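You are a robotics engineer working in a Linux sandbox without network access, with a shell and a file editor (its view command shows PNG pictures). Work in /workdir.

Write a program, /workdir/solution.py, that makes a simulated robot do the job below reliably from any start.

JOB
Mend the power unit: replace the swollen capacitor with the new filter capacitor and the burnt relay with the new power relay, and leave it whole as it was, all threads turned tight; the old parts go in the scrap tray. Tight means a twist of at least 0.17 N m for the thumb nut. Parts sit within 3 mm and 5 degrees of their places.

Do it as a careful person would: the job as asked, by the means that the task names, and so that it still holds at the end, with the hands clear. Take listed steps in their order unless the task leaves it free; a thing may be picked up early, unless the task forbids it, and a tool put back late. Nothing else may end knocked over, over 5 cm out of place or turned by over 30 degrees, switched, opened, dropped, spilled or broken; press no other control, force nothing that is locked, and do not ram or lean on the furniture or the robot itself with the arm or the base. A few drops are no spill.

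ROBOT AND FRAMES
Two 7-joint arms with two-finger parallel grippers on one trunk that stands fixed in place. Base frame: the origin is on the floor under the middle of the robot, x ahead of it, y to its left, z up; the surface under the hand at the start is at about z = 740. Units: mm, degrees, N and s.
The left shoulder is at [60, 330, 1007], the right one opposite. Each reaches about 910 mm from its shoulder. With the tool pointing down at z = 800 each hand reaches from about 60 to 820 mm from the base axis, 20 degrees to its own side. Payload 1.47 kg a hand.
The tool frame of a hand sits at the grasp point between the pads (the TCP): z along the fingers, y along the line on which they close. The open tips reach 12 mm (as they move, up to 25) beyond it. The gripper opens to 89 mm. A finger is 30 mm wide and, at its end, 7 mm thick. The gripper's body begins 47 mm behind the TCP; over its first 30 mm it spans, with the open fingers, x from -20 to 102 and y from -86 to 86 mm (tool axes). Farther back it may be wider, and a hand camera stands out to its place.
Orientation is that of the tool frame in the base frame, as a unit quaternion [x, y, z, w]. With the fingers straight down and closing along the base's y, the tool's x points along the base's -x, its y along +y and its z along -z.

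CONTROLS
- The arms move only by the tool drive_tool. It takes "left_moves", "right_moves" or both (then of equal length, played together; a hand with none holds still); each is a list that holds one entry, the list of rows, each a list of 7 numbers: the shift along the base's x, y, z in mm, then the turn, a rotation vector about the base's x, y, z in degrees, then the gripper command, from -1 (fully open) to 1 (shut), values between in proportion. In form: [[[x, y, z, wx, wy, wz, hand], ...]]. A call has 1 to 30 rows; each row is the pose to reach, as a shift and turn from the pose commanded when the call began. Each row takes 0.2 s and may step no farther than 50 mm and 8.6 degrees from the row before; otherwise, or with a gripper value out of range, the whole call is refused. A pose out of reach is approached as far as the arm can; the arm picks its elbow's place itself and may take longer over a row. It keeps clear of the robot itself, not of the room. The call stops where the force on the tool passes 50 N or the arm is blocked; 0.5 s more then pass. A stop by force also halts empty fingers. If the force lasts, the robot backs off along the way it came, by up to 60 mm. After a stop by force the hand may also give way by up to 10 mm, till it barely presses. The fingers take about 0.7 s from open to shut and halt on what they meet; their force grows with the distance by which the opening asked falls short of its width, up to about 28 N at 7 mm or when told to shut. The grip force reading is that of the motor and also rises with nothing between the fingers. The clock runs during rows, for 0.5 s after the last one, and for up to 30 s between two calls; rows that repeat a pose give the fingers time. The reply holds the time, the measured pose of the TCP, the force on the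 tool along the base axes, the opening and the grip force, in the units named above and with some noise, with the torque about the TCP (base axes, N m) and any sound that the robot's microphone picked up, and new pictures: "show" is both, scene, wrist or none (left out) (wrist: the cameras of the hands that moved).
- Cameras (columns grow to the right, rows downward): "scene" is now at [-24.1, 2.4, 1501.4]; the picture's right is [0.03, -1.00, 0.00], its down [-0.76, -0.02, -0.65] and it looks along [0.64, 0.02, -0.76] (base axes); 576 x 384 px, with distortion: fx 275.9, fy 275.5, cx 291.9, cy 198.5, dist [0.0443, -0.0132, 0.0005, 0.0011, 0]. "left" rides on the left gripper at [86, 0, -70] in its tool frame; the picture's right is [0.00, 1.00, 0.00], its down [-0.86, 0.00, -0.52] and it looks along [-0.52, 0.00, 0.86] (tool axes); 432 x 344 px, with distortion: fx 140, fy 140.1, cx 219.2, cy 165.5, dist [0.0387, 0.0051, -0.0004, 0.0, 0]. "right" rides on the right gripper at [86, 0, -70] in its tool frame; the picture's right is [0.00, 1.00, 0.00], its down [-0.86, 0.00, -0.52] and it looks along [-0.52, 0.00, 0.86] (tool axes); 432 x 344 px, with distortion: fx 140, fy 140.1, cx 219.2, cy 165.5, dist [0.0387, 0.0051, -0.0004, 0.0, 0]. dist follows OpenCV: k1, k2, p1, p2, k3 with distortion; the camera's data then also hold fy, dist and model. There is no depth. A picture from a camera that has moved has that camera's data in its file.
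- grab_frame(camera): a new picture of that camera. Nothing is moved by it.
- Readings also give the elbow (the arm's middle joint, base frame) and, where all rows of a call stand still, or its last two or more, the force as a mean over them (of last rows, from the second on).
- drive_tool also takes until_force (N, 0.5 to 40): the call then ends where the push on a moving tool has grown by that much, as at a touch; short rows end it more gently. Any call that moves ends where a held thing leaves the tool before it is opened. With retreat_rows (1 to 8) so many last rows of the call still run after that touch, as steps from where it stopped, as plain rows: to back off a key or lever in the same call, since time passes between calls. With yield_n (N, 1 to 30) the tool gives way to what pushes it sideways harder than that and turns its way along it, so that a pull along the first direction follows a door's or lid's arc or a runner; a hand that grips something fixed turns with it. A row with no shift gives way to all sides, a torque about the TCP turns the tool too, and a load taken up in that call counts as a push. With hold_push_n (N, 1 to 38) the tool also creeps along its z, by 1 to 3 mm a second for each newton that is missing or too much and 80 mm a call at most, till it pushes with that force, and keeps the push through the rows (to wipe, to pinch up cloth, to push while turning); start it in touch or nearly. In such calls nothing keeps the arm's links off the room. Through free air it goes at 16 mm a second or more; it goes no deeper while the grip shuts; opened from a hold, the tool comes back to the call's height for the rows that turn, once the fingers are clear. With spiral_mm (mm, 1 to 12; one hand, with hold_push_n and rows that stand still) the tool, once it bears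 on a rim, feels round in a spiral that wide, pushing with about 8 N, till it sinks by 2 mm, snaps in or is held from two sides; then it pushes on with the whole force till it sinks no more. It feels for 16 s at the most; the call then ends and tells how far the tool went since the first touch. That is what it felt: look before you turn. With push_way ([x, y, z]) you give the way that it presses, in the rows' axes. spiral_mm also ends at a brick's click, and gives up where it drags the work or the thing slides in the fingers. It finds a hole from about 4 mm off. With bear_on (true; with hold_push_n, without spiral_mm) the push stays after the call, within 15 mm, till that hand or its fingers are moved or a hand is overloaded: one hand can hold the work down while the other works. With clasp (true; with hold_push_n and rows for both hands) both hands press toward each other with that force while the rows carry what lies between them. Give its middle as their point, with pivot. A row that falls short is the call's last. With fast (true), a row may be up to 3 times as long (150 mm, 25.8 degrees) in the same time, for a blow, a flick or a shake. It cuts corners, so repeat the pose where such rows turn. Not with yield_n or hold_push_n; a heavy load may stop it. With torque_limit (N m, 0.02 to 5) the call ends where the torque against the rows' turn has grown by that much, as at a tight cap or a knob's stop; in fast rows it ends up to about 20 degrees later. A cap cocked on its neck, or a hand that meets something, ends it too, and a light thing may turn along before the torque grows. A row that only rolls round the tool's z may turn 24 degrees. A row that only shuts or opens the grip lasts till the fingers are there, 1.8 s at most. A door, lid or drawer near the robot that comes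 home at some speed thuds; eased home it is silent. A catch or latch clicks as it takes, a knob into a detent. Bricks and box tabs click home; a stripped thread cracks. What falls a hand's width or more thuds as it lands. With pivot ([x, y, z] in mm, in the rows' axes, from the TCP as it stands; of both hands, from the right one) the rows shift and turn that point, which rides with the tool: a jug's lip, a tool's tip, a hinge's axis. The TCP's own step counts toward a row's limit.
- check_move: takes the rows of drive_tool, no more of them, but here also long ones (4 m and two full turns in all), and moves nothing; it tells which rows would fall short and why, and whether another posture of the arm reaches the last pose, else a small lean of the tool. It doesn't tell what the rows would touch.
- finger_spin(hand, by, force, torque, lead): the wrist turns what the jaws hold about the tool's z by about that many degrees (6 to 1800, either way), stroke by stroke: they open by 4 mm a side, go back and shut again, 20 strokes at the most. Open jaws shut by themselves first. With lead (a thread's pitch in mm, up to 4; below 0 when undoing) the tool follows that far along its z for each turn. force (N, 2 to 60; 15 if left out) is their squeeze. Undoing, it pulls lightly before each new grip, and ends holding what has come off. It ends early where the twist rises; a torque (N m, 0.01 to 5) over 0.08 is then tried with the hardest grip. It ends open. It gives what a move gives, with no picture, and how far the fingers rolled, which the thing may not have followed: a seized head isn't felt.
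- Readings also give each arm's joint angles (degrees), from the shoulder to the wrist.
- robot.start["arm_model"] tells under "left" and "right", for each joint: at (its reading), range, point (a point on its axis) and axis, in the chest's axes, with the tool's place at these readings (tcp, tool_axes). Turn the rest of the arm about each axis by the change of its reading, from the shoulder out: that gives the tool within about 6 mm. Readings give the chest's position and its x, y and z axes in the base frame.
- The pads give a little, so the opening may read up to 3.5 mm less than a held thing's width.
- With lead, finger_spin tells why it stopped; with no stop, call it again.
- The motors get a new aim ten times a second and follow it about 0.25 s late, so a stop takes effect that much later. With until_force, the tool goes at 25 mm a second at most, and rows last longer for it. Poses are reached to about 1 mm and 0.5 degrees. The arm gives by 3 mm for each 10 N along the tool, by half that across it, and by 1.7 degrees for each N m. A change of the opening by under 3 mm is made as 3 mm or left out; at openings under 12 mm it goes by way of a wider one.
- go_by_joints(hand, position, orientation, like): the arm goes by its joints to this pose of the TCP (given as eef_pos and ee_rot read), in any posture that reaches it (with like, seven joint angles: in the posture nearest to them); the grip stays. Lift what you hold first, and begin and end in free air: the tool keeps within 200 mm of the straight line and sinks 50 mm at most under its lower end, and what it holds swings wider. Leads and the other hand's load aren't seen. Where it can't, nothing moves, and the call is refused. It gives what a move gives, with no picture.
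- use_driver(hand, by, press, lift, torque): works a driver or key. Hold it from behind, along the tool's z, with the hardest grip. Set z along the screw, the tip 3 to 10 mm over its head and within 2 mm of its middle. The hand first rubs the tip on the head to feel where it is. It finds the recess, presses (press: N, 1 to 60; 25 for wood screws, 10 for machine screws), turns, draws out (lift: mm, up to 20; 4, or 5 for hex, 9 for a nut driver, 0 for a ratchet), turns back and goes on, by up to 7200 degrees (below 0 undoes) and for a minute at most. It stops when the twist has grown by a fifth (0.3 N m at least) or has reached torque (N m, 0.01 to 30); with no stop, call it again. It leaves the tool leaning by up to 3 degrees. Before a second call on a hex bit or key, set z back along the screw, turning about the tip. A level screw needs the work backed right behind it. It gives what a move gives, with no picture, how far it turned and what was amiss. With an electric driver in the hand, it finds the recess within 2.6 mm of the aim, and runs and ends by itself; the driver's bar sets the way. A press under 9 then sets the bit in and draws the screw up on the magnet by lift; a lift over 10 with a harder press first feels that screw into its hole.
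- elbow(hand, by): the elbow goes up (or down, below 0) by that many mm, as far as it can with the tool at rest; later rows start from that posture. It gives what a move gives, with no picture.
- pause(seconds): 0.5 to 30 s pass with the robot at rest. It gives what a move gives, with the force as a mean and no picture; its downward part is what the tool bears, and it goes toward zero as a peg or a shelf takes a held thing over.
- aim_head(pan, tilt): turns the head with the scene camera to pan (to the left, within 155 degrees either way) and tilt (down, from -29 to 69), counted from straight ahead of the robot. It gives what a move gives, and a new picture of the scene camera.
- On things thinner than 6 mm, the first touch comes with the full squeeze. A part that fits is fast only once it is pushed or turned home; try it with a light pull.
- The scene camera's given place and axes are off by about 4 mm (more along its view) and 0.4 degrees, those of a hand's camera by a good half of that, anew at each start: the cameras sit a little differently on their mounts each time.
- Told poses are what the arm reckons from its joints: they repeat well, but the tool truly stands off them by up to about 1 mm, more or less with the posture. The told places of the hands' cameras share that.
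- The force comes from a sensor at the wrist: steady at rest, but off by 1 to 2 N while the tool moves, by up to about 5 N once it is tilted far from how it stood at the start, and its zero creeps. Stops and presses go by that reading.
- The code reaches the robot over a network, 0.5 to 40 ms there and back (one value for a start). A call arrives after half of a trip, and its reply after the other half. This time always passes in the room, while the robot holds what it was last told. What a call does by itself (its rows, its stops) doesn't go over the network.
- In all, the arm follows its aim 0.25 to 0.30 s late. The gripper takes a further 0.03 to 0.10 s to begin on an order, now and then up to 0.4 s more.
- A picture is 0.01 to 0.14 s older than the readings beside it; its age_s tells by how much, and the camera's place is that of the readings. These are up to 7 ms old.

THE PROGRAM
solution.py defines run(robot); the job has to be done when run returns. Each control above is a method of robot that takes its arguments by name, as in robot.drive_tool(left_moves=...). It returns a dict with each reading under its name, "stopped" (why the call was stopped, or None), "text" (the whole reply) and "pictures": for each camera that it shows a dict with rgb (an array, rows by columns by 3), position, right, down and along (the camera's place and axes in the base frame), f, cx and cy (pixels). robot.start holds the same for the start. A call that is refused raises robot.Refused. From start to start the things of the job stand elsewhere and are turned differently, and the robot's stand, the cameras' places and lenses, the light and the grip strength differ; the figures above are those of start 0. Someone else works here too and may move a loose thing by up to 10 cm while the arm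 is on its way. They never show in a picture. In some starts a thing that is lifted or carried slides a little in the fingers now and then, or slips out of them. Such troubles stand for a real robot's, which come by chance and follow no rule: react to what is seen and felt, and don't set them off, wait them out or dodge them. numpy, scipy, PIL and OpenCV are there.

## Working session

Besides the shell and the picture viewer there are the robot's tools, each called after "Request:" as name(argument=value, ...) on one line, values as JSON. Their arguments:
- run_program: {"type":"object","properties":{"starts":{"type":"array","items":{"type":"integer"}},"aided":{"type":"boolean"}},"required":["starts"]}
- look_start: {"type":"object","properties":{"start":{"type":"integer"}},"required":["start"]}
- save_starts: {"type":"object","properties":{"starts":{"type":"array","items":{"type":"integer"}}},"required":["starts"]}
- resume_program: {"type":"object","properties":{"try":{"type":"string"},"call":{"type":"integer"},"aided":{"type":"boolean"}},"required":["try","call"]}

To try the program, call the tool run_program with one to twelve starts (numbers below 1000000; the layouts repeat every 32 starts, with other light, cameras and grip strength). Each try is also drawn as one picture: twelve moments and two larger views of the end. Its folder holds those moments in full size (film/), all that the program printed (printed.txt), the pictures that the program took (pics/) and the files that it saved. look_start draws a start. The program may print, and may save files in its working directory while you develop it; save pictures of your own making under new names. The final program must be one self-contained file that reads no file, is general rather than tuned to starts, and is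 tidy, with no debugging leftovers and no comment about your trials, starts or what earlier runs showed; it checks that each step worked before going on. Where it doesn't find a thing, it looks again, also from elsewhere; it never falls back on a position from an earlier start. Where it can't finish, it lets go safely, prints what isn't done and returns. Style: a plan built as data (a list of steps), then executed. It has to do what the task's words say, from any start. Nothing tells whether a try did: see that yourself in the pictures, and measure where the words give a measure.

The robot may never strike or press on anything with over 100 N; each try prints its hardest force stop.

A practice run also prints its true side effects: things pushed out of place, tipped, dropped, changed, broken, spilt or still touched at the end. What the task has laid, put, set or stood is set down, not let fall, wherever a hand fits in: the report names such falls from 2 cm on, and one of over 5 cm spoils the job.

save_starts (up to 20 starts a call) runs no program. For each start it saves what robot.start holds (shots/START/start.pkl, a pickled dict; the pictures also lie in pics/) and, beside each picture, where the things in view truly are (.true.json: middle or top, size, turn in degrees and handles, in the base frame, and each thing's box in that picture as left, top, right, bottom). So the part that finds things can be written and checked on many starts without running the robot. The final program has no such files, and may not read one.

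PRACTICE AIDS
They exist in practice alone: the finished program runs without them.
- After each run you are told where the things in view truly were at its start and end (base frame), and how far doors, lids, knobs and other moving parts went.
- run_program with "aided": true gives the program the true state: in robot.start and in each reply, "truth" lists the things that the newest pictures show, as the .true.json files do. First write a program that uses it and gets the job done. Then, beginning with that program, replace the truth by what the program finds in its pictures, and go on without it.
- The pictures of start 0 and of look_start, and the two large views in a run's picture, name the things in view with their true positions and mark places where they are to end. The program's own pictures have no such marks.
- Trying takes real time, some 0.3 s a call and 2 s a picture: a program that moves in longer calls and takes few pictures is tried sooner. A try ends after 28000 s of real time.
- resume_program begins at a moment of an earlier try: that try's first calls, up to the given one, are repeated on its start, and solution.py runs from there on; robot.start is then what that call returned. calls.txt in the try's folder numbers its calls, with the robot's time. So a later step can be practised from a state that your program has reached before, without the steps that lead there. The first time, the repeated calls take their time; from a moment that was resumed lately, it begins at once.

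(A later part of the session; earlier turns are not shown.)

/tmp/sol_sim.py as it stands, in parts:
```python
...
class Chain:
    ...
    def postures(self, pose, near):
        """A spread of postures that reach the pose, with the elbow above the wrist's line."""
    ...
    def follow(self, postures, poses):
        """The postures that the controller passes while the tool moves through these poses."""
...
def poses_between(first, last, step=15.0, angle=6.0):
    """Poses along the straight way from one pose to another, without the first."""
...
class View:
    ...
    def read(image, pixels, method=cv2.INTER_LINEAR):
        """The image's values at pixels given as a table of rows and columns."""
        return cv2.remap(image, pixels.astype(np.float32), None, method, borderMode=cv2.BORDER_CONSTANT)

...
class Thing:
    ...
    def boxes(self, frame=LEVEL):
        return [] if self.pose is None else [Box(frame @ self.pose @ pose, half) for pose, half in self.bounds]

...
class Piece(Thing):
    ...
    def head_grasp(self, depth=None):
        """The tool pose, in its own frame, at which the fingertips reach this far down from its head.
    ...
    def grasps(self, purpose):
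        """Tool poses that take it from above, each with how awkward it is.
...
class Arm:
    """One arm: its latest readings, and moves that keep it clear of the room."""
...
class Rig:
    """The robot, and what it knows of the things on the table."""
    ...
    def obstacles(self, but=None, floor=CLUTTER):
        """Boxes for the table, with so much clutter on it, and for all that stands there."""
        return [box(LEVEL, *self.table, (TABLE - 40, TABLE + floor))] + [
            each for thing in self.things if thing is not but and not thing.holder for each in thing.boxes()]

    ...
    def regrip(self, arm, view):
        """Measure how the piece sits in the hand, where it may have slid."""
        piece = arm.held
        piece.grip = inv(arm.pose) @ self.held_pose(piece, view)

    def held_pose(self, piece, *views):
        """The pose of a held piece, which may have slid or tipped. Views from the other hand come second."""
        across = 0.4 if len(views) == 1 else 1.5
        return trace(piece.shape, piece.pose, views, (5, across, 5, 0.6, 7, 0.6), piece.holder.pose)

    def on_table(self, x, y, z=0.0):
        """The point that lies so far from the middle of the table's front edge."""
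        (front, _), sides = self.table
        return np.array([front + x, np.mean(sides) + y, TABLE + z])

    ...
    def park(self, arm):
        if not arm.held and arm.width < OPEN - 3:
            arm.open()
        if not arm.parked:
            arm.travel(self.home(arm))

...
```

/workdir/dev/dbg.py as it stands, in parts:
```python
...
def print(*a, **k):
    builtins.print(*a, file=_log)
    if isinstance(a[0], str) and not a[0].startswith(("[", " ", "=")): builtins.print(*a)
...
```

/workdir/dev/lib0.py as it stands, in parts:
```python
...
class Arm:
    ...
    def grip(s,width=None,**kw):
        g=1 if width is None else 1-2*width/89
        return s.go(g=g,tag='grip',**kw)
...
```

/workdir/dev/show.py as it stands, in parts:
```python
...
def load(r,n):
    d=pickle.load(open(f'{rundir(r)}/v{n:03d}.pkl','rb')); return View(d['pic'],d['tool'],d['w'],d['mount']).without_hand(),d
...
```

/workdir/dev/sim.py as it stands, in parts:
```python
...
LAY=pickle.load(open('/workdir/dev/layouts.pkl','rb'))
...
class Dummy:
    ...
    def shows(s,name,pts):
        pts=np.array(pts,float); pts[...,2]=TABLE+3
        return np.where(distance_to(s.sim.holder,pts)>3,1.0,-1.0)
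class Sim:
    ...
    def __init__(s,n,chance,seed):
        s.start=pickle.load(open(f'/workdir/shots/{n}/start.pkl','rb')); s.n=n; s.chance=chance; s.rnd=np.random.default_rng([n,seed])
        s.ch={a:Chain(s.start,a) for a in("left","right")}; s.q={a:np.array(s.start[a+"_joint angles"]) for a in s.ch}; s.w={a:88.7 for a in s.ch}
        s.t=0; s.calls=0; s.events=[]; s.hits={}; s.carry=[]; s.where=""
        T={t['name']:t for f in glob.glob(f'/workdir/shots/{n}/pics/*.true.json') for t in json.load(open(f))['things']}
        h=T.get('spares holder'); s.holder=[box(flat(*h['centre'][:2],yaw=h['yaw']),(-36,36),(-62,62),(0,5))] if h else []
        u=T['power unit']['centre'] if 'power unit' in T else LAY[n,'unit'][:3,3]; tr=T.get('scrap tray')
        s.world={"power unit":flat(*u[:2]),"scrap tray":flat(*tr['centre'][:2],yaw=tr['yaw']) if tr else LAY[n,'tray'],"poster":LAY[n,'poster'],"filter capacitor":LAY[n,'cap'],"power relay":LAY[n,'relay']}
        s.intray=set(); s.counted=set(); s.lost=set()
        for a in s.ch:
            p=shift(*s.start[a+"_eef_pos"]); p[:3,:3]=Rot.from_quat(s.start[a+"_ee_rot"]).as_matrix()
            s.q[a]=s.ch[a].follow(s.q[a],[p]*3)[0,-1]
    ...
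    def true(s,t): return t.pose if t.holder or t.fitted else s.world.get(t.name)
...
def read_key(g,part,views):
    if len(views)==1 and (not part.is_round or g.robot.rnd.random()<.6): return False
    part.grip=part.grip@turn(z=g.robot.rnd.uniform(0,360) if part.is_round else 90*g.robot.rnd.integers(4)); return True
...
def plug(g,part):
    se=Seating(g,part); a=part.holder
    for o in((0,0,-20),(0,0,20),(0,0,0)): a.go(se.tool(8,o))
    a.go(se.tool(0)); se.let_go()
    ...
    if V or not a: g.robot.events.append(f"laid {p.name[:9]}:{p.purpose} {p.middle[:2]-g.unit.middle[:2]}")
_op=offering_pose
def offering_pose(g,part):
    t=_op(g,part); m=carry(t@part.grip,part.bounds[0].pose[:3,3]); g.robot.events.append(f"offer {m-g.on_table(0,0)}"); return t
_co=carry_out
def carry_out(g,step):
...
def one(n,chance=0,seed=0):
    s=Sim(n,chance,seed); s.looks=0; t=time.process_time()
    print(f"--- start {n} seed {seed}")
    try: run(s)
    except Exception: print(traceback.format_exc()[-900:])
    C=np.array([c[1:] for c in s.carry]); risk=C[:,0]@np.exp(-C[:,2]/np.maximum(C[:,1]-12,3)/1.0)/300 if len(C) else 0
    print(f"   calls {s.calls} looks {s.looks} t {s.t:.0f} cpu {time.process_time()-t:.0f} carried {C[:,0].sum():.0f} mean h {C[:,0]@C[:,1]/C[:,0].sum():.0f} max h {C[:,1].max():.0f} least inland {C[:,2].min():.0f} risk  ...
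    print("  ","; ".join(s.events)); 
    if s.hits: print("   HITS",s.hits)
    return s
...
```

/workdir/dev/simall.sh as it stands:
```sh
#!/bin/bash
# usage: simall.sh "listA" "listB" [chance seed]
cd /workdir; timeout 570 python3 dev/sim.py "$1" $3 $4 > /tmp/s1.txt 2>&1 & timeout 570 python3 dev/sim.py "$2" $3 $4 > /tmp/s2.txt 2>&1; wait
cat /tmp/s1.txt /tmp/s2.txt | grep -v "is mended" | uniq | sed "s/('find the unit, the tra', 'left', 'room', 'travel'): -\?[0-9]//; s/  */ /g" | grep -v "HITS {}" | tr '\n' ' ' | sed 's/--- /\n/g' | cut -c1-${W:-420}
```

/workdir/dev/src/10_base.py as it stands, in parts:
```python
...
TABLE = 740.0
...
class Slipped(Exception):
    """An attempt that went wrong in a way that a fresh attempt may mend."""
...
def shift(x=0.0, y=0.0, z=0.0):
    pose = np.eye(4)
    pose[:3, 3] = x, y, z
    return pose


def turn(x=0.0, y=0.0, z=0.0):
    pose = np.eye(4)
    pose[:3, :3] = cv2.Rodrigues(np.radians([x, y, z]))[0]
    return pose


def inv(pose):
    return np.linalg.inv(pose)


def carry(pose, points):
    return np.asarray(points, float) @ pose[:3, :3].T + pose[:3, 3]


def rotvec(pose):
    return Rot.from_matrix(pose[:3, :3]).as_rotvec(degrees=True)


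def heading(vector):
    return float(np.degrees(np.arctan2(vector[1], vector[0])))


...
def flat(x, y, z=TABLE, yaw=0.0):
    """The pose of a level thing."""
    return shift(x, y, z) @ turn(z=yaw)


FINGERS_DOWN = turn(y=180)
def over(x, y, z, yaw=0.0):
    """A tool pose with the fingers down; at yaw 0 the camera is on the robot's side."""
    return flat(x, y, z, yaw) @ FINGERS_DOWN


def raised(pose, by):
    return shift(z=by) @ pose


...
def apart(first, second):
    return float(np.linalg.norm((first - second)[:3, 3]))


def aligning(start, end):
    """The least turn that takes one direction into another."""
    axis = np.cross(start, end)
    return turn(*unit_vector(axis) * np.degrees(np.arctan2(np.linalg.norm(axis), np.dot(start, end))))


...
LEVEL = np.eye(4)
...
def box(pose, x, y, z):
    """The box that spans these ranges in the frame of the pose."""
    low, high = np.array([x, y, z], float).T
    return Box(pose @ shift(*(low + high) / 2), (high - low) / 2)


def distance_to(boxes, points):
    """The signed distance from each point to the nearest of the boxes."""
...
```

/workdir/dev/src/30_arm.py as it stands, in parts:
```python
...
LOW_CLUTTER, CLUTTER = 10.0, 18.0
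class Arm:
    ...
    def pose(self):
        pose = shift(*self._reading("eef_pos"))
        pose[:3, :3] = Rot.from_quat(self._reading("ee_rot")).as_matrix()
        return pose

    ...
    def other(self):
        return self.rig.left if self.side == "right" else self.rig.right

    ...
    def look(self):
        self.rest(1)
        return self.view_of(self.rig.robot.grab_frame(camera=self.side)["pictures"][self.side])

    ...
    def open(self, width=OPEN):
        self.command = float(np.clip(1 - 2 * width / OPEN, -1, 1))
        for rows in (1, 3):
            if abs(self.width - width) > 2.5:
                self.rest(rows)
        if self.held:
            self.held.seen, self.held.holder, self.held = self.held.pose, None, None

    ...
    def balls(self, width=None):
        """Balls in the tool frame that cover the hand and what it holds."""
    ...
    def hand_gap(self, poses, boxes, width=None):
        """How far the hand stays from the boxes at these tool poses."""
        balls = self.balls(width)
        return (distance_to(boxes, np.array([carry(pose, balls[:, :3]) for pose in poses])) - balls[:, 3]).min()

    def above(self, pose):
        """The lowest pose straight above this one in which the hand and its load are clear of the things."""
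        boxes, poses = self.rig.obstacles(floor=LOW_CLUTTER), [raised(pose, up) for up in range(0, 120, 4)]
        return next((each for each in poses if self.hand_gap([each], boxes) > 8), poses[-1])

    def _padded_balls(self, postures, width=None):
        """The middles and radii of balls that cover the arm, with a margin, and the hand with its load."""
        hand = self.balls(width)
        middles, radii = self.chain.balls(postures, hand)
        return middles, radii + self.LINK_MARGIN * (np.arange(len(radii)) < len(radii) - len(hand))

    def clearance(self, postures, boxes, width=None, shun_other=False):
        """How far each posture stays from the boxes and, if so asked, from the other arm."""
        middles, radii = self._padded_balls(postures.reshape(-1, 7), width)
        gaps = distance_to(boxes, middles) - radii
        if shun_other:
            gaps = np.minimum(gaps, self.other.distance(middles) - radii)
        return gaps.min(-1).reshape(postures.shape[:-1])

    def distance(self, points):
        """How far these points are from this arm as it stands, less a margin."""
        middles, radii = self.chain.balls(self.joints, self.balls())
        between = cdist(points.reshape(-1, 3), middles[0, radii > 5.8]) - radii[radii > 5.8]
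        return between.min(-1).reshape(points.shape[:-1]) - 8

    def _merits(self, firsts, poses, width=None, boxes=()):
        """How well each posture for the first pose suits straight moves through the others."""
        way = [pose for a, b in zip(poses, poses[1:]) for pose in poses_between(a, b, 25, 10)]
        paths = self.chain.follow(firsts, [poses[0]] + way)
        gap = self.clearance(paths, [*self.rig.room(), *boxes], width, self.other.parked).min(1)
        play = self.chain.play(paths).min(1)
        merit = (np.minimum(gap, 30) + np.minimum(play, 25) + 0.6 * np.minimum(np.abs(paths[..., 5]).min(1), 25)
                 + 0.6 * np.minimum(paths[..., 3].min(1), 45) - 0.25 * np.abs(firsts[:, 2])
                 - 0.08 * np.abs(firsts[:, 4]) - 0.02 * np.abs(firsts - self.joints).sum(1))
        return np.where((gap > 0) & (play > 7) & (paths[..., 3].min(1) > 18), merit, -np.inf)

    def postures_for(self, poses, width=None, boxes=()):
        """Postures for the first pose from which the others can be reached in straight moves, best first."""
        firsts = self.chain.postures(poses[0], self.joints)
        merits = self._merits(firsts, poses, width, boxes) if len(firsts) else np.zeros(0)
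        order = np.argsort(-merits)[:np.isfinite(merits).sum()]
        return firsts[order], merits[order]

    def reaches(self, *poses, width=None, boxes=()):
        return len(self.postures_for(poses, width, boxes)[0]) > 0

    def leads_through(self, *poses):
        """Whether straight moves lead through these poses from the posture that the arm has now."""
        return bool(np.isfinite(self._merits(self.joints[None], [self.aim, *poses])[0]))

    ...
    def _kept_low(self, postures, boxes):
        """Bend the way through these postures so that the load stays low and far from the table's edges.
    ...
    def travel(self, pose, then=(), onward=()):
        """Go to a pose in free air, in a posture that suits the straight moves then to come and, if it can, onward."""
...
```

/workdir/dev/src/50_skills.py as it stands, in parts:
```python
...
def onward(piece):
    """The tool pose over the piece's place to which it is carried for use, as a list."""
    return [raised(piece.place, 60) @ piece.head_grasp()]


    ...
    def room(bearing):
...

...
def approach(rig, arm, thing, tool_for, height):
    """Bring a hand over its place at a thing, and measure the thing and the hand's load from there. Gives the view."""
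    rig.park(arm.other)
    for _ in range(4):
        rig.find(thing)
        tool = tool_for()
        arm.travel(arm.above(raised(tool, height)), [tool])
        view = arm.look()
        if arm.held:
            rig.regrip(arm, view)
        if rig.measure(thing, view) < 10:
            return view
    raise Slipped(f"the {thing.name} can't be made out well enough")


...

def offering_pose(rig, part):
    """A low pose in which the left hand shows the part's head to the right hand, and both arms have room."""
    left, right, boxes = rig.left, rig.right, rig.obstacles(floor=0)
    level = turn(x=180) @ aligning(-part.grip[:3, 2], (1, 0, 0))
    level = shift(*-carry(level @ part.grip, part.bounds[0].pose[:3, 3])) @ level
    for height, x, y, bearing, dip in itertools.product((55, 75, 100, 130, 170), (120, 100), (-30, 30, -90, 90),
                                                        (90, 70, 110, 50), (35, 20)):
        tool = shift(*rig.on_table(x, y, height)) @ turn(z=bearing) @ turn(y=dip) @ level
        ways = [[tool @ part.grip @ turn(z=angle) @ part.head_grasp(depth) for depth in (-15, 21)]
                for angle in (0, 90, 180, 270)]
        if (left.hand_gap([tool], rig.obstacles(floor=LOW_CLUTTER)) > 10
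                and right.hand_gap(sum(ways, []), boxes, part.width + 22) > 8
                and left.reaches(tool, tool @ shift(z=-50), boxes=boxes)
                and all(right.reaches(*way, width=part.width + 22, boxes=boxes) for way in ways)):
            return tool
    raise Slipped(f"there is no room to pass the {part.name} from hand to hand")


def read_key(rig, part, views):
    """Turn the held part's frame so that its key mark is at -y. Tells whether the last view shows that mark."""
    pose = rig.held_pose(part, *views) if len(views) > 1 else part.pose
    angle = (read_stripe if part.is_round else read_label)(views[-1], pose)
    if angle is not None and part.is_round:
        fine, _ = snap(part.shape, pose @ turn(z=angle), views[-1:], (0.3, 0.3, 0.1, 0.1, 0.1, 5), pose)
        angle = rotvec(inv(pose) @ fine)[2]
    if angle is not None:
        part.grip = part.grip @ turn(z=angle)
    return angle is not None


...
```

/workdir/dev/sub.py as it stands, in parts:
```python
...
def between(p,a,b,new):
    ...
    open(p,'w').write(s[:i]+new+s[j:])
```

```bash
cd /workdir; python3 - <<'E'
s=open('dev/sim.py').read()
s=s.replace("""        u=T['power unit']['centre'] if""","""        if n==10: LAY[n,'poster']=flat(850,60)
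        if n==25: t=T['power relay']; LAY[n,'relay']=flat(*t['centre'][:2],753,t['yaw'])@turn(y=-90)@shift(z=-11)
        u=T['power unit']['centre'] if""")
s=s.replace("C=np.array([c[1:] for c in s.carry]);","C=np.array([c[1:] for c in s.carry]+[(.1,50,100)]);")
open('dev/sim.py','w').write(s)
E
W=330 dev/simall.sh "[1,6,7,9,10,11,12,13,14,15,24]" "[17,21,22,23,25,26,27,28,29,30,31]"
```

```text
start 1 seed 0  calls 287 looks 30 t 451 cpu 18 carried 2762 mean h 69 max h 139 least inland 85 risk 0.53  offer [120. 30. 75.]; offer [120. 30. 75.] 
start 6 seed 0  calls 295 looks 30 t 469 cpu 21 carried 2845 mean h 68 max h 139 least inland 55 risk 0.62  offer [120. -30. 75.]; offer [100. 90. 55.] 
start 7 seed 0  calls 277 looks 30 t 448 cpu 19 carried 3051 mean h 68 max h 139 least inland 84 risk 0.53  offer [100. 30. 75.]; offer [120. 30. 75.] 
start 9 seed 0  calls 306 looks 29 t 475 cpu 22 carried 2828 mean h 70 max h 139 least inland 25 risk 0.62  offer [120. 90. 75.]; offer [100. 30. 75.] 
start 10 seed 0 plug in the filter capacitor: the right arm has no free way to [589. 194. 868.] Can't plug in the filter capacitor: 6 attempts went wrong. Not done: plug in the filter capacitor; pull the burnt relay; put the burnt relay in the scrap tray; plug in the power relay; put the guard back; screw the thumb nut tight; ta
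start 11 seed 0  calls 283 looks 30 t 450 cpu 18 carried 2738 mean h 70 max h 139 least inland 45 risk 0.59  offer [100. 30. 55.]; offer [100. 30. 55.] 
start 12 seed 0  calls 295 looks 31 t 461 cpu 19 carried 2783 mean h 68 max h 139 least inland 85 risk 0.51  offer [100. 90. 55.]; offer [100. 90. 55.] 
start 13 seed 0  calls 320 looks 33 t 502 cpu 23 carried 3022 mean h 67 max h 139 least inland 58 risk 0.48  laid filter ca:move [ 25. 170.]; offer [100. -30. 55.]; offer [120. 90. 55.] 
start 14 seed 0  calls 267 looks 30 t 429 cpu 17 carried 2746 mean h 68 max h 139 least inland 85 risk 0.47  offer [100. 30. 55.]; offer [100. 30. 55.] 
start 15 seed 0  calls 304 looks 31 t 478 cpu 21 carried 2710 mean h 68 max h 139 least inland 85 risk 0.50  offer [100. 90. 55.]; offer [100. 90. 55.] 
start 24 seed 0 plug in the filter capacitor: the right arm has no free way to [632. 199. 868.] Can't plug in the filter capacitor: 6 attempts went wrong. Not done: plug in the filter capacitor; pull the burnt relay; put the burnt relay in the scrap tray; plug in the power relay; put the guard back; screw the thumb nut tight; ta
start 17 seed 0  calls 303 looks 30 t 470 cpu 19 carried 3025 mean h 67 max h 139 least inland 85 risk 0.52  offer [100. 30. 55.]; offer [100. 30. 55.] 
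start 21 seed 0  calls 258 looks 31 t 421 cpu 18 carried 2962 mean h 72 max h 139 least inland 85 risk 0.54  offer [120. 90. 75.]; offer [100. 30. 75.] 
start 22 seed 0  calls 269 looks 30 t 440 cpu 17 carried 2729 mean h 68 max h 139 least inland 39 risk 0.49  offer [100. 30. 55.]; offer [100. 30. 55.] 
start 23 seed 0  calls 282 looks 30 t 437 cpu 17 carried 2983 mean h 66 max h 139 least inland 85 risk 0.45  offer [100. 30. 55.]; offer [100. 30. 55.] 
start 25 seed 0 plug in the power relay: neither hand can get at the power relay Can't plug in the power relay: 6 attempts went wrong. Not done: plug in the power relay; put the guard back; screw the thumb nut tight; take the hands clear  calls 218 looks 23 t 349 cpu 19 carried 1688 mean h 69 max h 139 least inland 55 risk 0.34 
start 26 seed 0  calls 302 looks 34 t 476 cpu 20 carried 3383 mean h 63 max h 137 least inland 70 risk 0.44  offer [100. 90. 75.]; laid power rel:move [-155. 95.]; offer [120. 30. 75.] 
start 27 seed 0  calls 348 looks 33 t 522 cpu 24 carried 3568 mean h 71 max h 137 least inland 84 risk 0.69  laid filter ca:move [115. 185.]; offer [100. -30. 75.]; offer [100. -30. 75.] 
start 28 seed 0  calls 312 looks 31 t 480 cpu 22 carried 2806 mean h 69 max h 139 least inland 55 risk 0.53  offer [120. -30. 75.]; offer [120. -30. 75.] 
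start 29 seed 0  calls 345 looks 34 t 516 cpu 24 carried 3447 mean h 64 max h 139 least inland 54 risk 0.55  offer [120. -30. 75.]; laid power rel:move [-140. 25.]; offer [120. -30. 75.] 
start 30 seed 0  calls 339 looks 32 t 516 cpu 24 carried 2965 mean h 68 max h 139 least inland 70 risk 0.64  offer [100. 90. 55.]; laid power rel:move [-140. 35.]; offer [100. 90. 55.]  HITS {('plug in the filter cap', 'right', 'guard', 'travel'): -15} 
start 31 seed 0 plug in the filter capacitor: the right arm has no free way to [506. 113. 828.]  calls 311 looks 32 t 484 cpu 24 carried 2908 mean h 67 max h 139 least inland 55 risk 0.63  offer [100. 90. 55.]; offer [120. -30. 75.]; offer [100. 90. 55.] 
```

```bash
cd /workdir; cat > /tmp/a.py <<'E'
import sys; sys.path.insert(0,'/workdir/dev'); import sim; from sim import *
def named(g):
    B={"table":[box(LEVEL,*g.table,(700,TABLE+10))],"room":g.room()}
    B.update({t.name:t.boxes() for t in g.things if not t.holder and t.boxes()}); return B
def worst(arm,q):
    m,r=arm._padded_balls(np.atleast_2d(q)); G={k:(distance_to(b,m)-r)[0] for k,b in named(arm.rig).items()}; G['other']=(arm.other.distance(m)-r)[0]
    k=min(G,key=lambda k:G[k].min()); return "%s ball%d %.0f"%(k,G[k].argmin(),G[k].min())
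o=Arm.travel
def tv(s,pose,then=(),onward=()):
    try: o(s,pose,then,onward)
    except Slipped as e:
        print(e,"now",s.joints,worst(s,s.joints), "n then",len(then),len(onward), s.reaches(pose,*then,*onward))
        goals,m=s.postures_for([pose,*then]); print(len(goals))
        for q,x in list(zip(goals,m))[:30:4]: print("  ",q,round(x),worst(s,q))
        g=s.rig; print({t.name[:6]:t.middle-g.unit.middle for t in g.things if t.pose is not None}); print(s.pose)
        if s.held and len(goals):
            P,_=s._kept_low(np.linspace(s.joints,goals[0],25),g.room()+g.obstacles(floor=10))
            for q in P[::3]: print("      ",q,worst(s,q))
        raise SystemExit
Arm.travel=tv
for n in eval(sys.argv[1]):
    try: one(n)
    except SystemExit: pass
E
python3 /tmp/a.py "[10,24,4,31,18,30]" | cut -c1-250
```

```text
--- start 10 seed 0
the right arm has no free way to [589. 194. 868.] now [  71.  -31.  -48.  119.  -23.   83. -150.] room ball24 199 n then 0 0 False
0
{'power ': array([-125.,   65.,   -2.]), 'scrap ': array([  78., -228.,  -13.]), 'poster': array([277., -20., 104.]), 'thumb ': array([-140.,  -70.,   -8.]), 'guard': array([-110., -175.,   13.]), 'burnt ': array([-31., -48.,  37.]), 'filter': array(
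[[  -1.    0.    0.  440.]
 [   0.    1.    0. -268.]
 [  -0.    0.   -1. 1060.]
 [   0.    0.    0.    1.]]
--- start 24 seed 0
the right arm has no free way to [632. 199. 868.] now [  72.  -31.  -48.  119.  -23.   83. -149.] room ball14 199 n then 0 0 False
0
{'power ': array([-160.,   68.,   -2.]), 'scrap ': array([ -13., -219.,  -13.]), 'poster': array([293., -42., 104.]), 'thumb ': array([-137.,  -72.,   -8.]), 'guard': array([-152., -177.,   13.]), 'burnt ': array([-31., -48.,  37.]), 'filter': array(
[[  -1.   -0.    0.  440.]
 [  -0.    1.    0. -268.]
 [  -0.    0.   -1. 1060.]
 [   0.    0.    0.    1.]]
--- start 4 seed 0
the right arm has no free way to [505.  53. 828.] now [  71.  -31.  -48.  119.  -23.   83. -150.] room ball14 194 n then 1 1 False
0
{'power ': array([-145.,  230.,   -2.]), 'scrap ': array([  35., -264.,  -13.]), 'poster': array([272., -24., 104.]), 'thumb ': array([-140.,  -70.,   -8.]), 'guard': array([-110., -160.,   13.]), 'burnt ': array([-31., -48.,  37.]), 'filter': array(
[[  -1.    0.    0.  440.]
 [   0.    1.    0. -268.]
 [  -0.    0.   -1. 1060.]
 [   0.    0.    0.    1.]]
--- start 31 seed 0
the right arm has no free way to [506. 113. 828.] now [  72.  -31.  -49.  119.  -23.   83. -149.] room ball24 194 n then 1 1 False
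0
{'power ': array([-100.,  275.,   -2.]), 'scrap ': array([ -56., -207.,  -13.]), 'poster': array([242.,  33., 104.]), 'thumb ': array([-140.,  -70.,   -8.]), 'guard': array([-170., -160.,   13.]), 'burnt ': array([-31., -48.,  37.]), 'filter': array(
[[  -1.    0.    0.  440.]
 [   0.    1.    0. -268.]
 [  -0.    0.   -1. 1060.]
 [   0.    0.    0.    1.]]
--- start 18 seed 0
plug in the power relay: the right hand was stopped: out of reach
plug in the power relay: the right hand was stopped: out of reach
plug in the power relay: the right hand was stopped: out of reach
plug in the power relay: the right hand was stopped: out of reach
plug in the power relay: the right hand was stopped: out of reach
plug in the power relay: the right hand was stopped: out of reach
Can't plug in the power relay: 6 attempts went wrong.
Not done: plug in the power relay; put the guard back; screw the thumb nut tight; take the hands clear
   calls 273 looks 29 t 424 cpu 15 carried 2443 mean h 64 max h 139 least inland 85 risk 0.36
   offer [100.  30.  55.]; offer [100.  30.  55.]; REACH plug in the power rela right; REACH plug in the power rela right; REACH plug in the power rela right; REACH plug in the power rela right; REACH plug in the power rela right; REACH plug in the p
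   HITS {('find the unit, the tra', 'left', 'room', 'travel'): -2}
--- start 30 seed 0
The power unit is mended.
   calls 339 looks 32 t 516 cpu 22 carried 2965 mean h 68 max h 139 least inland 70 risk 0.64
   offer [100.  90.  55.]; laid power rel:move [-140.   35.]; offer [100.  90.  55.]
   HITS {('plug in the filter cap', 'right', 'guard', 'travel'): -15}
```

```bash
cd /workdir; cat >> /tmp/a.py <<'E'
E
python3 - <<'E'
s=open('/tmp/a.py').read()
s=s.replace("for n in eval","""op=Sim.passed
def pa(s,a,path):
    n=len(s.hits); op(s,a,path)
    if len(s.hits)>n and 'find' not in s.where:
        print(s.hits,[f.name for f in traceback.extract_stack()][-8:]); arm=getattr(s.rig,a)
        for q in path[::max(1,len(path)//6)]: print("     ",q,worst(arm,q))
Sim.passed=pa
od=Sim.drive_tool
def d(s,**k):
    r=od(s,**k)
    if r['stopped']: print([(f.name,f.lineno) for f in traceback.extract_stack()][-6:],s.q,np.array(list(k.values())[0])[0,-1]); raise SystemExit
    return r
Sim.drive_tool=d
for n in eval""")
open('/tmp/a.py','w').write(s)
E
python3 /tmp/a.py "[18,30]" | cut -c1-350
```

```text
--- start 18 seed 0
[('renew', 1917), ('plug', 142), ('go', 966), ('move', 950), ('call', 1233), ('d', 31)] {'left': array([-63., -53.,  48., 125.,  36.,  95., 154.]), 'right': array([  16.,   77.,   80.,   57.,   82.,  -82., -106.])} [  0.   1. -27.   0.  -0. -20.   1.]
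--- start 30 seed 0
{('plug in the filter cap', 'right', 'guard', 'travel'): -15} ['__init__', 'approach', 'tv', 'travel', '_follow', 'call', 'go_by_joints', 'pa']
      [ -3.  68.  40. 111. -46. -40. -63.] guard ball7 -33
      [ -4.  66.  40. 114. -46. -40. -63.] guard ball7 -25
      [ -5.  64.  40. 116. -45. -41. -62.] guard ball7 -17
      [ -6.  62.  40. 118. -45. -42. -62.] guard ball7 -8
      [ -7.  60.  40. 121. -45. -42. -62.] guard ball7 0
      [ -8.  58.  40. 123. -45. -43. -62.] guard ball7 9
The power unit is mended.
   calls 339 looks 32 t 516 cpu 22 carried 2965 mean h 68 max h 139 least inland 70 risk 0.64
   offer [100.  90.  55.]; laid power rel:move [-140.   35.]; offer [100.  90.  55.]
   HITS {('plug in the filter cap', 'right', 'guard', 'travel'): -15}
```

```bash
cd /workdir; cat > /tmp/e.py <<'E'
import sys; sys.path.insert(0,'/workdir/dev'); from sub import *
between('30_arm.py','    def _merits(self','    def leads_through','''    def _merits(self, firsts, poses, width=None):
        """How well each posture for the first pose suits straight moves through the others."""
        way = [pose for a, b in zip(poses, poses[1:]) for pose in poses_between(a, b, 25, 10)]
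        paths = self.chain.follow(firsts, [poses[0]] + way)
        links, radii = self.chain.balls(paths.reshape(-1, 7), np.zeros((0, 4)))
        gap = distance_to(self.rig.obstacles(floor=0), links) - radii - self.LINK_MARGIN
        gap = np.minimum(gap.reshape(len(paths), -1).min(1),
                         self.clearance(paths, self.rig.room(), width, self.other.parked).min(1))
        play, bend = self.chain.play(paths).min(1), paths[..., 3].min(1)
        merit = (np.minimum(gap, 30) + np.minimum(play, 25) + 0.6 * np.minimum(np.abs(paths[..., 5]).min(1), 25)
                 + np.minimum(bend, 55) - 0.25 * np.abs(firsts[:, 2])
                 - 0.08 * np.abs(firsts[:, 4]) - 0.02 * np.abs(firsts - self.joints).sum(1))
        return np.where((gap > 0) & (play > 7) & (bend > 35), merit, -np.inf)

    def postures_for(self, poses, width=None):
        """Postures for the first pose from which the others can be reached in straight moves, best first."""
        firsts = self.chain.postures(poses[0], self.joints)
        merits = self._merits(firsts, poses, width) if len(firsts) else np.zeros(0)
        order = np.argsort(-merits)[:np.isfinite(merits).sum()]
        return firsts[order], merits[order]

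    def reaches(self, *poses, width=None):
        return len(self.postures_for(poses, width)[0]) > 0

    def fits(self, poses, margin, width=None, floor=0.0):
        """Whether the hand has room at these poses, and the arm can go straight from one to the next."""
        boxes = self.rig.room() + self.rig.obstacles(floor=floor)
        return self.hand_gap(poses, boxes, width) > margin and self.reaches(*poses, width=width)

''')
sub('50_skills.py',('arm.travel(arm.above(raised(tool, height)), [tool])\n        view','swings = [shift(*tool[:3, 3]) @ turn(z=yaw) @ shift(*-tool[:3, 3]) @ tool for yaw in (-22, 22)]\n        arm.travel(arm.above(raised(tool, height)), [tool], swings)\n        view'))
between('50_skills.py','def offering_pose','def read_key','''def offer(rig, part, angles):
    """Hold the part low with its head toward the right hand, which must be able to take it at any of these angles.

    Tells whether the left hand had to move for that.
    """
    left, right = rig.left, rig.right
    level = turn(x=180) @ aligning(-part.grip[:3, 2], (1, 0, 0))
    level = shift(*-carry(level @ part.grip, part.bounds[0].pose[:3, 3])) @ level
    choice = itertools.product((55, 75, 100, 130, 170), (120, 100), (-30, 30, -90, 90), (90, 70, 110, 50), (35, 20))
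    tools = [shift(*rig.on_table(x, y, z)) @ turn(z=bearing) @ turn(y=dip) @ level for z, x, y, bearing, dip in choice]
    for tool in sorted(tools, key=lambda each: not np.allclose(each, left.aim)):
        ways = [[tool @ part.grip @ turn(z=angle) @ part.head_grasp(depth) for depth in (-15, 21)] for angle in angles]
        if (right.hand_gap(sum(ways, []), rig.obstacles(floor=0), part.width + 22) > 8
                and left.fits([tool, tool @ shift(z=-50)], 10, floor=LOW_CLUTTER)
                and all(right.reaches(*way, width=part.width + 22) for way in ways)):
            if np.allclose(tool, left.aim):
                return False
            rig.park(right)
            left.travel(tool, [tool @ shift(z=-50)])
            return True
    raise Slipped(f"there is no room to pass the {part.name} from hand to hand")


''')
E
python3 /tmp/e.py; sed -n '/^def read_key/,/^# ----/p' dev/src/50_skills.py
```

```text
def read_key(rig, part, views):
    """Turn the held part's frame so that its key mark is at -y. Tells whether the last view shows that mark."""
    pose = rig.held_pose(part, *views) if len(views) > 1 else part.pose
    angle = (read_stripe if part.is_round else read_label)(views[-1], pose)
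    if angle is not None and part.is_round:
        fine, _ = snap(part.shape, pose @ turn(z=angle), views[-1:], (0.3, 0.3, 0.1, 0.1, 0.1, 5), pose)
        angle = rotvec(inv(pose) @ fine)[2]
    if angle is not None:
        part.grip = part.grip @ turn(z=angle)
    return angle is not None


def hand_over(rig, part):
    """The right hand takes the part from the left one by its head, with the key mark under one finger."""
    left, right = rig.left, rig.right
    tool = offering_pose(rig, part)
    left.travel(tool, [tool @ shift(z=-50)])
    right.open(part.width + 22)
    views = [left.look()]
    rig.regrip(left, views[0])
    if part.is_round:
        viewpoints = [over(0, 0, part.length + 40, 90 + angle) for angle in (60, -60, 120, -120, 180, 0)]
    else:
        viewpoints = [turn(z=angle) @ part.head_grasp(-15) for angle in (0, 90, -90, 180)]
    while not read_key(rig, part, views):
        if not viewpoints:
            raise Slipped(f"the {part.name}'s key mark can't be made out")
        right.travel(part.pose @ viewpoints.pop(0))
        views[1:] = [right.look()]
    right.travel(part.pose @ part.head_grasp(-15), [part.pose @ part.head_grasp(21)], onward(part))
    if apart(views[-1].tool, right.pose) > 3:
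        views[1:] = [right.look()]
    pose = rig.held_pose(part, *views)
    tool = taking_pose(part, pose)
    if tool is None:
        withdraw(right)
        rig.park(right)
        lay_aside(rig, left)
        raise Slipped(f"too little of the {part.name} stands out of the left hand")
    right.go(shift(*26 * pose[:3, 2]) @ tool)
    if right.feel(tool) > 3:
        raise Slipped(f"the right hand met something on its way to the {part.name}")
    right.shut()
    if not right.grips(part):
        raise Slipped(f"the right hand missed the {part.name}")
    left.open(part.width + 22)
    right.hold(part, pose)
    left.go(left.aim @ shift(z=-50))
    rig.park(left)


# ---------------------------------------------------------------- fitting pieces to the unit
```

```bash
cd /workdir; cat > /tmp/e.py <<'E'
import sys; sys.path.insert(0,'/workdir/dev'); from sub import *
between('50_skills.py','def offer(rig','def read_key','''def offer(rig, part, angles, preferred=()):
    """Hold the part low with its head toward the right hand, which must be able to take it at any of these angles."""
    left, right = rig.left, rig.right
    level = turn(x=180) @ aligning(-part.grip[:3, 2], (1, 0, 0))
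    level = shift(*-carry(level @ part.grip, part.bounds[0].pose[:3, 3])) @ level
    choice = itertools.product((55, 75, 100, 130, 170), (120, 100), (-30, 30, -90, 90), (90, 70, 110, 50), (35, 20))
    tools = [shift(*rig.on_table(x, y, z)) @ turn(z=bearing) @ turn(y=dip) @ level for z, x, y, bearing, dip in choice]
    for tool in [*preferred, *tools]:
        ways = [[tool @ part.grip @ turn(z=angle) @ part.head_grasp(depth) for depth in (-15, 21)] for angle in angles]
        if (right.hand_gap(sum(ways, []), rig.obstacles(floor=0), part.width + 22) > 8
                and left.fits([tool, tool @ shift(z=-50)], 8, floor=LOW_CLUTTER)
                and all(right.reaches(*way, width=part.width + 22) for way in ways)):
            if tool is not left.aim:
                rig.park(right)
                left.travel(tool, [tool @ shift(z=-50)])
            return right.open(part.width + 22)
    raise Slipped(f"there is no room to pass the {part.name} from hand to hand")


''')
between('50_skills.py','def hand_over','    pose = rig.held_pose(part, *views)\n    tool = taking','''def find_key(rig, part):
    """Look at the offered part from here and there till its key mark shows. Gives the last view of each hand."""
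    views = [rig.left.look()]
    rig.regrip(rig.left, views[0])
    if part.is_round:
        angles = (60, -60, 120, -120, 180, 0, 90, -90, 150, -150, 30, -30)
        viewpoints = [over(0, 0, part.length + 40, 90 + angle) for angle in angles]
    else:
        viewpoints = [turn(z=angle) @ part.head_grasp(depth) for depth in (-15, -35) for angle in (0, 90, -90, 180)]
    viewpoints = (part.pose @ each for each in viewpoints if rig.right.fits([part.pose @ each], 8))
    while not read_key(rig, part, views):
        viewpoint = next(viewpoints, None)
        if viewpoint is None:
            part.purpose = "move"
            raise Slipped(f"the {part.name}'s key mark can't be made out")
        rig.right.travel(viewpoint)
        views[1:] = [rig.right.look()]
    return views


def hand_over(rig, part):
    """The right hand takes the part from the left one by its head, with the key mark under one finger."""
    left, right = rig.left, rig.right
    offer(rig, part, (0, 90, 180, 270))
    views = find_key(rig, part)
    offer(rig, part, (0,), preferred=[left.aim])
    if apart(views[0].tool, left.pose) > 3:
        views = [left.look()]
    right.travel(part.pose @ part.head_grasp(-15), [part.pose @ part.head_grasp(21)], onward(part))
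    if apart(views[-1].tool, right.pose) > 3:
        views[1:] = [right.look()]
''')
s=open('/workdir/dev/sim.py').read()
s=s.replace('''_op=offering_pose
def offering_pose(g,part):
    t=_op(g,part); m=carry(t@part.grip,part.bounds[0].pose[:3,3]); g.robot.events.append(f"offer {m-g.on_table(0,0)}"); return t''','''_op=offer
def offer(g,part,*a,**k):
    t=g.left.aim; _op(g,part,*a,**k)
    if t is not g.left.aim: g.robot.events.append(f"offer{'' if not k else '2'} {part.middle-g.on_table(0,0)}")''')
s=s.replace("for o in((0,0,-20),(0,0,20),(0,0,0))","w=20 if part.is_round else 7\n    for o in((0,0,-w),(0,0,w),(0,0,0))")
open('/workdir/dev/sim.py','w').write(s)
E
python3 /tmp/e.py; W=300 dev/simall.sh "range(0,16)" "range(16,32)" | sed 's/ seed 0 //; s/looks [0-9]* //'
```

```text
start 0 calls 302 t 454 cpu 21 carried 2804 mean h 66 max h 141 least inland 85 risk 0.39  offer [120. 90. 55.]; offer [120. 30. 55.] 
start 1 calls 320 t 474 cpu 21 carried 2783 mean h 70 max h 139 least inland 85 risk 0.57  offer [120. 30. 75.]; offer [120. 30. 75.] 
start 2 calls 353 t 522 cpu 23 carried 2843 mean h 69 max h 139 least inland 85 risk 0.50  offer [120. 90. 55.]; offer2 [100. 30. 55.]; offer [120. 90. 55.] 
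start 3 calls 325 t 511 cpu 33 carried 3726 mean h 70 max h 137 least inland -109 risk 3.26  offer [100. -90. 75.]; offer [100. -90. 75.]; HIGHROUTE plug in the power rela right 
start 4 calls 297 t 468 cpu 21 carried 2813 mean h 66 max h 139 least inland 80 risk 0.47  offer [100. 30. 55.]; offer [100. 30. 55.] 
start 5 calls 340 t 519 cpu 28 carried 3501 mean h 65 max h 137 least inland 70 risk 0.71  offer [100. -90. 75.]; laid power rel:move [-140. 140.]; offer [100. -90. 75.] 
start 6 calls 326 t 490 cpu 24 carried 2821 mean h 68 max h 139 least inland 55 risk 0.62  offer [120. -30. 75.]; offer [100. 90. 55.] 
start 7 calls 317 t 481 cpu 24 carried 3036 mean h 66 max h 139 least inland 84 risk 0.49  offer [100. 30. 75.]; offer [120. 30. 75.] 
start 8 calls 316 t 470 cpu 32 carried 3581 mean h 141 max h 520 least inland 85 risk 1.97  offer [100. 90. 55.]; HIGHROUTE plug in the filter cap right; offer [100. 90. 55.] 
start 9 calls 307 t 473 cpu 23 carried 2822 mean h 70 max h 139 least inland 25 risk 0.64  offer [120. 90. 75.]; offer [100. 30. 75.] 
start 10plug in the filter capacitor: the right arm has no free way to [589. 194. 868.] Can't plug in the filter capacitor: 6 attempts went wrong. Not done: plug in the filter capacitor; pull the burnt relay; put the burnt relay in the scrap tray; plug in the power relay; put the guard back;
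start 11 calls 324 t 487 cpu 23 carried 2897 mean h 69 max h 139 least inland 45 risk 0.63  offer [100. 30. 55.]; offer2 [100. 90. 55.]; offer [100. 30. 55.] 
start 12 calls 324 t 476 cpu 25 carried 2790 mean h 67 max h 139 least inland 85 risk 0.49  offer [100. 90. 55.]; offer [100. 90. 55.] 
start 13 calls 333 t 509 cpu 34 carried 3297 mean h 67 max h 139 least inland 58 risk 0.52  laid filter ca:move [ 25. 170.]; offer [100. -30. 55.]; offer [120. 90. 55.]; HIGHROUTE screw the thumb nut ti left 
start 14 calls 337 t 487 cpu 24 carried 3043 mean h 67 max h 139 least inland 85 risk 0.55  offer [100. 30. 55.]; offer2 [120. 90. 55.]; laid power rel:move [-140. 35.]; offer [100. 30. 55.] 
start 15 calls 312 t 481 cpu 23 carried 2710 mean h 68 max h 139 least inland 85 risk 0.50  offer [100. 90. 55.]; offer [100. 90. 55.] 
start 16 calls 351 t 495 cpu 27 carried 3043 mean h 73 max h 139 least inland 70 risk 0.59  offer [120. -30. 55.]; offer [120. -30. 55.] 
start 17 calls 345 t 509 cpu 23 carried 3186 mean h 65 max h 139 least inland 85 risk 0.46  offer [100. 30. 55.]; offer2 [120. -30. 55.]; offer [100. 30. 55.] 
start 18 calls 325 t 487 cpu 22 carried 2961 mean h 66 max h 139 least inland 85 risk 0.44  offer [100. 30. 55.]; offer [100. 30. 55.] 
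start 19 calls 361 t 546 cpu 41 carried 3031 mean h 74 max h 156 least inland 85 risk 0.63  laid filter ca:move [-140. 35.]; offer [120. -30. 75.]; offer [120. 30. 55.]; HIGHROUTE screw the thumb nut ti left 
start 20 calls 305 t 442 cpu 21 carried 3028 mean h 66 max h 136 least inland 85 risk 0.40  offer [100. 90. 75.]; offer [120. 30. 75.] 
start 21 calls 292 t 448 cpu 21 carried 3059 mean h 71 max h 139 least inland 85 risk 0.50  offer [120. 90. 75.]; offer [100. 30. 75.] 
start 22 calls 296 t 459 cpu 20 carried 2725 mean h 68 max h 139 least inland 39 risk 0.48  offer [100. 30. 55.]; offer [100. 30. 55.] 
start 23 calls 300 t 453 cpu 20 carried 3020 mean h 65 max h 139 least inland 85 risk 0.43  offer [100. 30. 55.]; offer [100. 30. 55.] 
start 24plug in the filter capacitor: the right arm has no free way to [632. 199. 868.] Can't plug in the filter capacitor: 6 attempts went wrong. Not done: plug in the filter capacitor; pull the burnt relay; put the burnt relay in the scrap tray; plug in the power relay; put the guard back;
start 25plug in the power relay: neither hand can get at the power relay Can't plug in the power relay: 6 attempts went wrong. Not done: plug in the power relay; put the guard back; screw the thumb nut tight; take the hands clear  calls 244 t 383 cpu 22 carried 1873 mean h 65 max h 
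start 26 calls 333 t 505 cpu 30 carried 3247 mean h 64 max h 136 least inland 57 risk 0.51  offer [100. 90. 75.]; laid power rel:move [-155. 95.]; HIGHROUTE plug in the power rela left; offer [120. 30. 75.] 
start 27 calls 347 t 513 cpu 29 carried 3503 mean h 67 max h 139 least inland 85 risk 0.67  laid filter ca:move [130. 185.]; offer [100. -90. 75.]; offer [100. -90. 75.] 
start 28 calls 324 t 488 cpu 31 carried 3120 mean h 94 max h 333 least inland 55 risk 1.13  offer [100. 90. 55.]; HIGHROUTE plug in the filter cap right; offer [120. -30. 75.] 
start 29 calls 337 t 505 cpu 25 carried 3425 mean h 65 max h 139 least inland 54 risk 0.58  offer [120. -30. 75.]; laid power rel:move [-140. 25.]; offer [120. -30. 75.] 
start 30 calls 350 t 534 cpu 27 carried 3003 mean h 69 max h 139 least inland 70 risk 0.64  offer [100. 30. 55.]; offer2 [120. 90. 55.]; laid power rel:move [-140. 20.]; offer [100. 30. 55.] 
start 31 calls 343 t 507 cpu 28 carried 3097 mean h 69 max h 137 least inland 85 risk 0.72  offer [100. -90. 75.]; offer [100. -90. 75.] 
```

```bash
cd /workdir; cat > /tmp/c.py <<'E'
import sys; sys.path.insert(0,'/workdir/dev'); import sim; from sim import *
o=sim.choose_grasp
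def cg(rig,arm,piece,purpose):
    r=o(rig,arm,piece,purpose)
    if piece.is_new:
        boxes=rig.room()+rig.obstacles(piece,floor=0); G=list(piece.grasps(purpose))
        ok=[(c,t) for c,t in G if arm.hand_gap([t@shift(z=-b) for b in (55,27,0)],boxes,piece.width+12)>1]
        print(arm.side,piece.name,piece.middle-rig.unit.middle,"pins",round(heading(-piece.pose[:3,2])),purpose,"grasps",len(G),"room",len(ok),"reach",sum(arm.reaches(t@shift(z=-55),t,width=piece.width+12) for c,t in ok[:40]),"->",r and rotvec(r[0]@inv(FINGERS_DOWN)))
    return r
sim.choose_grasp=cg; sim.ATTEMPTS=1
ol=Rig.look_at
def la(g,arm,p,*a):
    r=ol(g,arm,p,*a)
    if not r: print("no view",arm.side,p)
    return r
Rig.look_at=la
for n in eval(sys.argv[1]): one(n)
E
python3 /tmp/c.py "[10,24,25]" | cut -c1-200
```

```text
--- start 10 seed 0
left filter capacitor [-23. 114.   0.] pins -4 use grasps 21 room 0 reach 0 -> None
left filter capacitor [-23. 114.   0.] pins -4 tip grasps 0 room 0 reach 0 -> None
left filter capacitor [-23. 114.   0.] pins -4 move grasps 294 room 0 reach 0 -> None
plug in the filter capacitor: the right arm has no free way to [589. 194. 868.]
Can't plug in the filter capacitor: 1 attempts went wrong.
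Not done: plug in the filter capacitor; pull the burnt relay; put the burnt relay in the scrap tray; plug in the power relay; put the guard back; screw the thumb nut tight; take the hands clear
   calls 117 looks 8 t 229 cpu 9 carried 975 mean h 69 max h 139 least inland 85 risk 0.15
   
--- start 24 seed 0
left filter capacitor [ 22. 117.   0.] pins 21 use grasps 21 room 0 reach 0 -> None
left filter capacitor [ 22. 117.   0.] pins 21 tip grasps 0 room 0 reach 0 -> None
left filter capacitor [ 22. 117.   0.] pins 21 move grasps 294 room 0 reach 0 -> None
plug in the filter capacitor: the right arm has no free way to [632. 199. 868.]
Can't plug in the filter capacitor: 1 attempts went wrong.
Not done: plug in the filter capacitor; pull the burnt relay; put the burnt relay in the scrap tray; plug in the power relay; put the guard back; screw the thumb nut tight; take the hands clear
   calls 116 looks 8 t 226 cpu 10 carried 899 mean h 75 max h 139 least inland 70 risk 0.21
   
--- start 25 seed 0
left filter capacitor [-125.  207.    0.] pins 19 use grasps 21 room 9 reach 9 -> [   0.   -0. -161.]
left filter capacitor [-125.  207.    0.] pins 19 use grasps 21 room 9 reach 9 -> [   0.   -0. -161.]
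left power relay [149. 153.  -2.] pins 27 use grasps 15 room 0 reach 0 -> None
left power relay [149. 153.  -2.] pins 27 tip grasps 0 room 0 reach 0 -> None
left power relay [149. 153.  -2.] pins 27 move grasps 210 room 0 reach 0 -> None
no view right [814. 233. 753.]
plug in the power relay: neither hand can get at the power relay
Can't plug in the power relay: 1 attempts went wrong.
Not done: plug in the power relay; put the guard back; screw the thumb nut tight; take the hands clear
   calls 219 looks 19 t 364 cpu 18 carried 1873 mean h 65 max h 139 least inland 55 risk 0.34
   offer [100.  90.  55.]; offer2 [120. -30.  55.]; drag power relay
   HITS {('find the unit, the tra', 'left', 'room', 'travel'): -1}
```

```bash
cd /workdir; python3 - <<'E'
import pickle,json,glob,numpy as np
np.set_printoptions(precision=0, suppress=True, linewidth=200)
L=pickle.load(open('dev/layouts.pkl','rb'))
for n in range(32):
    T={t['name']:t for f in glob.glob(f'shots/{n}/pics/*.true.json') for t in json.load(open(f))['things']}
    u=np.round(L[n,'unit'][:2,3]/5)*5; out=[n]
    for k,nm,h in (('cap','filter capacitor',14),('relay','power relay',11)):
        t=T.get(nm); P=L.get((n,k))
        out+=[k,t and (np.array(t['centre'][:2])-u,t['yaw'],t['tilt']), None if P is None or not t else round(np.linalg.norm((P@[0,0,h,1])[:2]-t['centre'][:2]))]
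    t=T.get('spares holder'); out+=[t and (np.array(t['centre'][:2])-u,t['yaw'])]
    print(*out)
E
```

```text
0 cap (array([ 68., 269.]), -145.0, 90) 12 relay (array([-95., 165.]), -159.0, 90) 11 None
1 cap (array([-135.,    6.]), -57.0, 90) 3 relay (array([  8., 141.]), 155.0, 90) 10 (array([-34., 236.]), -82.0)
2 cap (array([-120.,  -28.]), 151.0, 90) 2 relay (array([-141.,  175.]), -87.0, 90) 2 None
3 cap (array([  2., 269.]), -135.0, 90) 1 relay (array([122., 138.]), -53.0, 90) 4 (array([-107.,  200.]), -83.0)
4 cap (array([-94., 127.]), 178.0, 90) 2 relay (array([-142.,  226.]), -55.0, 90) 1 None
5 cap (array([-127.,  134.]), 153.0, 90) 10 relay (array([118., 108.]), -166.0, 90) 28 (array([-57., 237.]), -84.0)
6 cap (array([-54., 177.]), 11.0, 90) 5 relay (array([-133.,   10.]), 68.0, 90) 6 (array([ 28., 191.]), -91.0)
7 cap (array([-132.,  110.]), 99.0, 90) 8 relay (array([111.,  67.]), -126.0, 90) 10 (array([ 47., 233.]), -109.0)
8 cap (array([-123.,   26.]), -28.0, 90) 4 relay (array([-116.,  141.]), 58.0, 90) 1 (array([ 19., 207.]), -62.0)
9 cap (array([-110.,  331.]), 102.0, 90) 2 relay (array([-174.,   63.]), 137.0, 90) 8 (array([-13., 187.]), -100.0)
10 cap (array([-10., 125.]), -13.0, 90) 14 relay (array([-130.,   67.]), 126.0, 90) 8 (array([  6., 235.]), -107.0)
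11 cap (array([-181.,  164.]), 177.0, 90) 2 relay (array([ 56., 150.]), 51.0, 90) 7 (array([-86., 177.]), -84.0)
12 cap (array([ 35., 251.]), 11.0, 90) 6 relay (array([-126.,  152.]), 58.0, 90) 2 (array([ -7., 179.]), -72.0)
13 cap (array([110., 144.]), -4.0, 90) 6 relay (array([-169.,  -12.]), -123.0, 90) 0 (array([-123.,  184.]), -115.0)
14 cap (array([-39., 277.]), -47.0, 90) 14 relay (array([105., 132.]), -54.0, 90) 6 (array([-35., 158.]), -91.0)
15 cap (array([-128.,  162.]), 115.0, 90) 11 relay (array([ 81., 134.]), -50.0, 90) 7 None
16 cap (array([-134.,   68.]), -153.0, 90) 2 relay (array([-34., 154.]), -82.0, 95) 1 (array([ 15., 207.]), -82.0)
17 cap (array([-128.,  -28.]), -160.0, 90) 3 relay (array([122.,  72.]), -106.0, 90) 9 (array([ 52., 210.]), -101.0)
18 cap (array([ -6., 188.]), -92.0, 90) 4 relay (array([141., 174.]), 59.0, 90) 0 (array([-82., 158.]), -85.0)
19 cap (array([-132.,   32.]), 15.0, 90) 4 relay (array([-136.,  -57.]), -54.0, 90) 6 None
20 cap (array([-117.,  154.]), -60.0, 90) 4 relay (array([ 41., 184.]), -39.0, 90) 7 (array([-88., 215.]), -108.0)
21 cap (array([107., -29.]), 62.0, 90) 10 relay (array([ 80., 171.]), 91.0, 90) 6 (array([-82., 211.]), -56.0)
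22 cap (array([ 95., 205.]), 81.0, 90) 22 relay (array([-180.,   88.]), 73.0, 90) 8 (array([-11., 243.]), -88.0)
23 cap (array([-54., 265.]), 117.0, 90) 9 relay (array([-21., 140.]), -5.0, 90) 4 None
24 cap (array([ 36., 123.]), 112.0, 90) 8 relay (array([-158.,   67.]), -106.0, 90) 1 (array([-16., 232.]), -118.0)
25 cap (array([-119.,  207.]), -155.0, 90) 2 relay (array([153., 155.]), 27.0, 90) None (array([-10., 195.]), -90.0)
26 cap (array([ 35., 125.]), 119.0, 90) 4 relay (array([181., 178.]), 149.0, 90) 14 (array([-56., 215.]), -82.0)
27 cap (array([121.,  -6.]), -150.0, 90) 10 relay (array([-10., 195.]), -56.0, 90) 6 (array([-25., 224.]), -86.0)
28 cap (array([-104.,   87.]), 163.0, 90) 5 relay (array([-111.,  154.]), 5.0, 90) 1 (array([ 24., 216.]), -96.0)
29 cap (array([-136.,  128.]), 107.0, 90) 4 relay (array([ 63., 305.]), 63.0, 90) 3 (array([-87., 217.]), -97.0)
30 cap (array([-116.,   98.]), 14.0, 90) 5 relay (array([118., 125.]), 54.0, 90) 5 (array([-69., 182.]), -96.0)
31 cap (array([  7., 194.]), 147.0, 90) 9 relay (array([-99., 276.]), 136.0, 90) 7 (array([-82., 163.]), -91.0)
```

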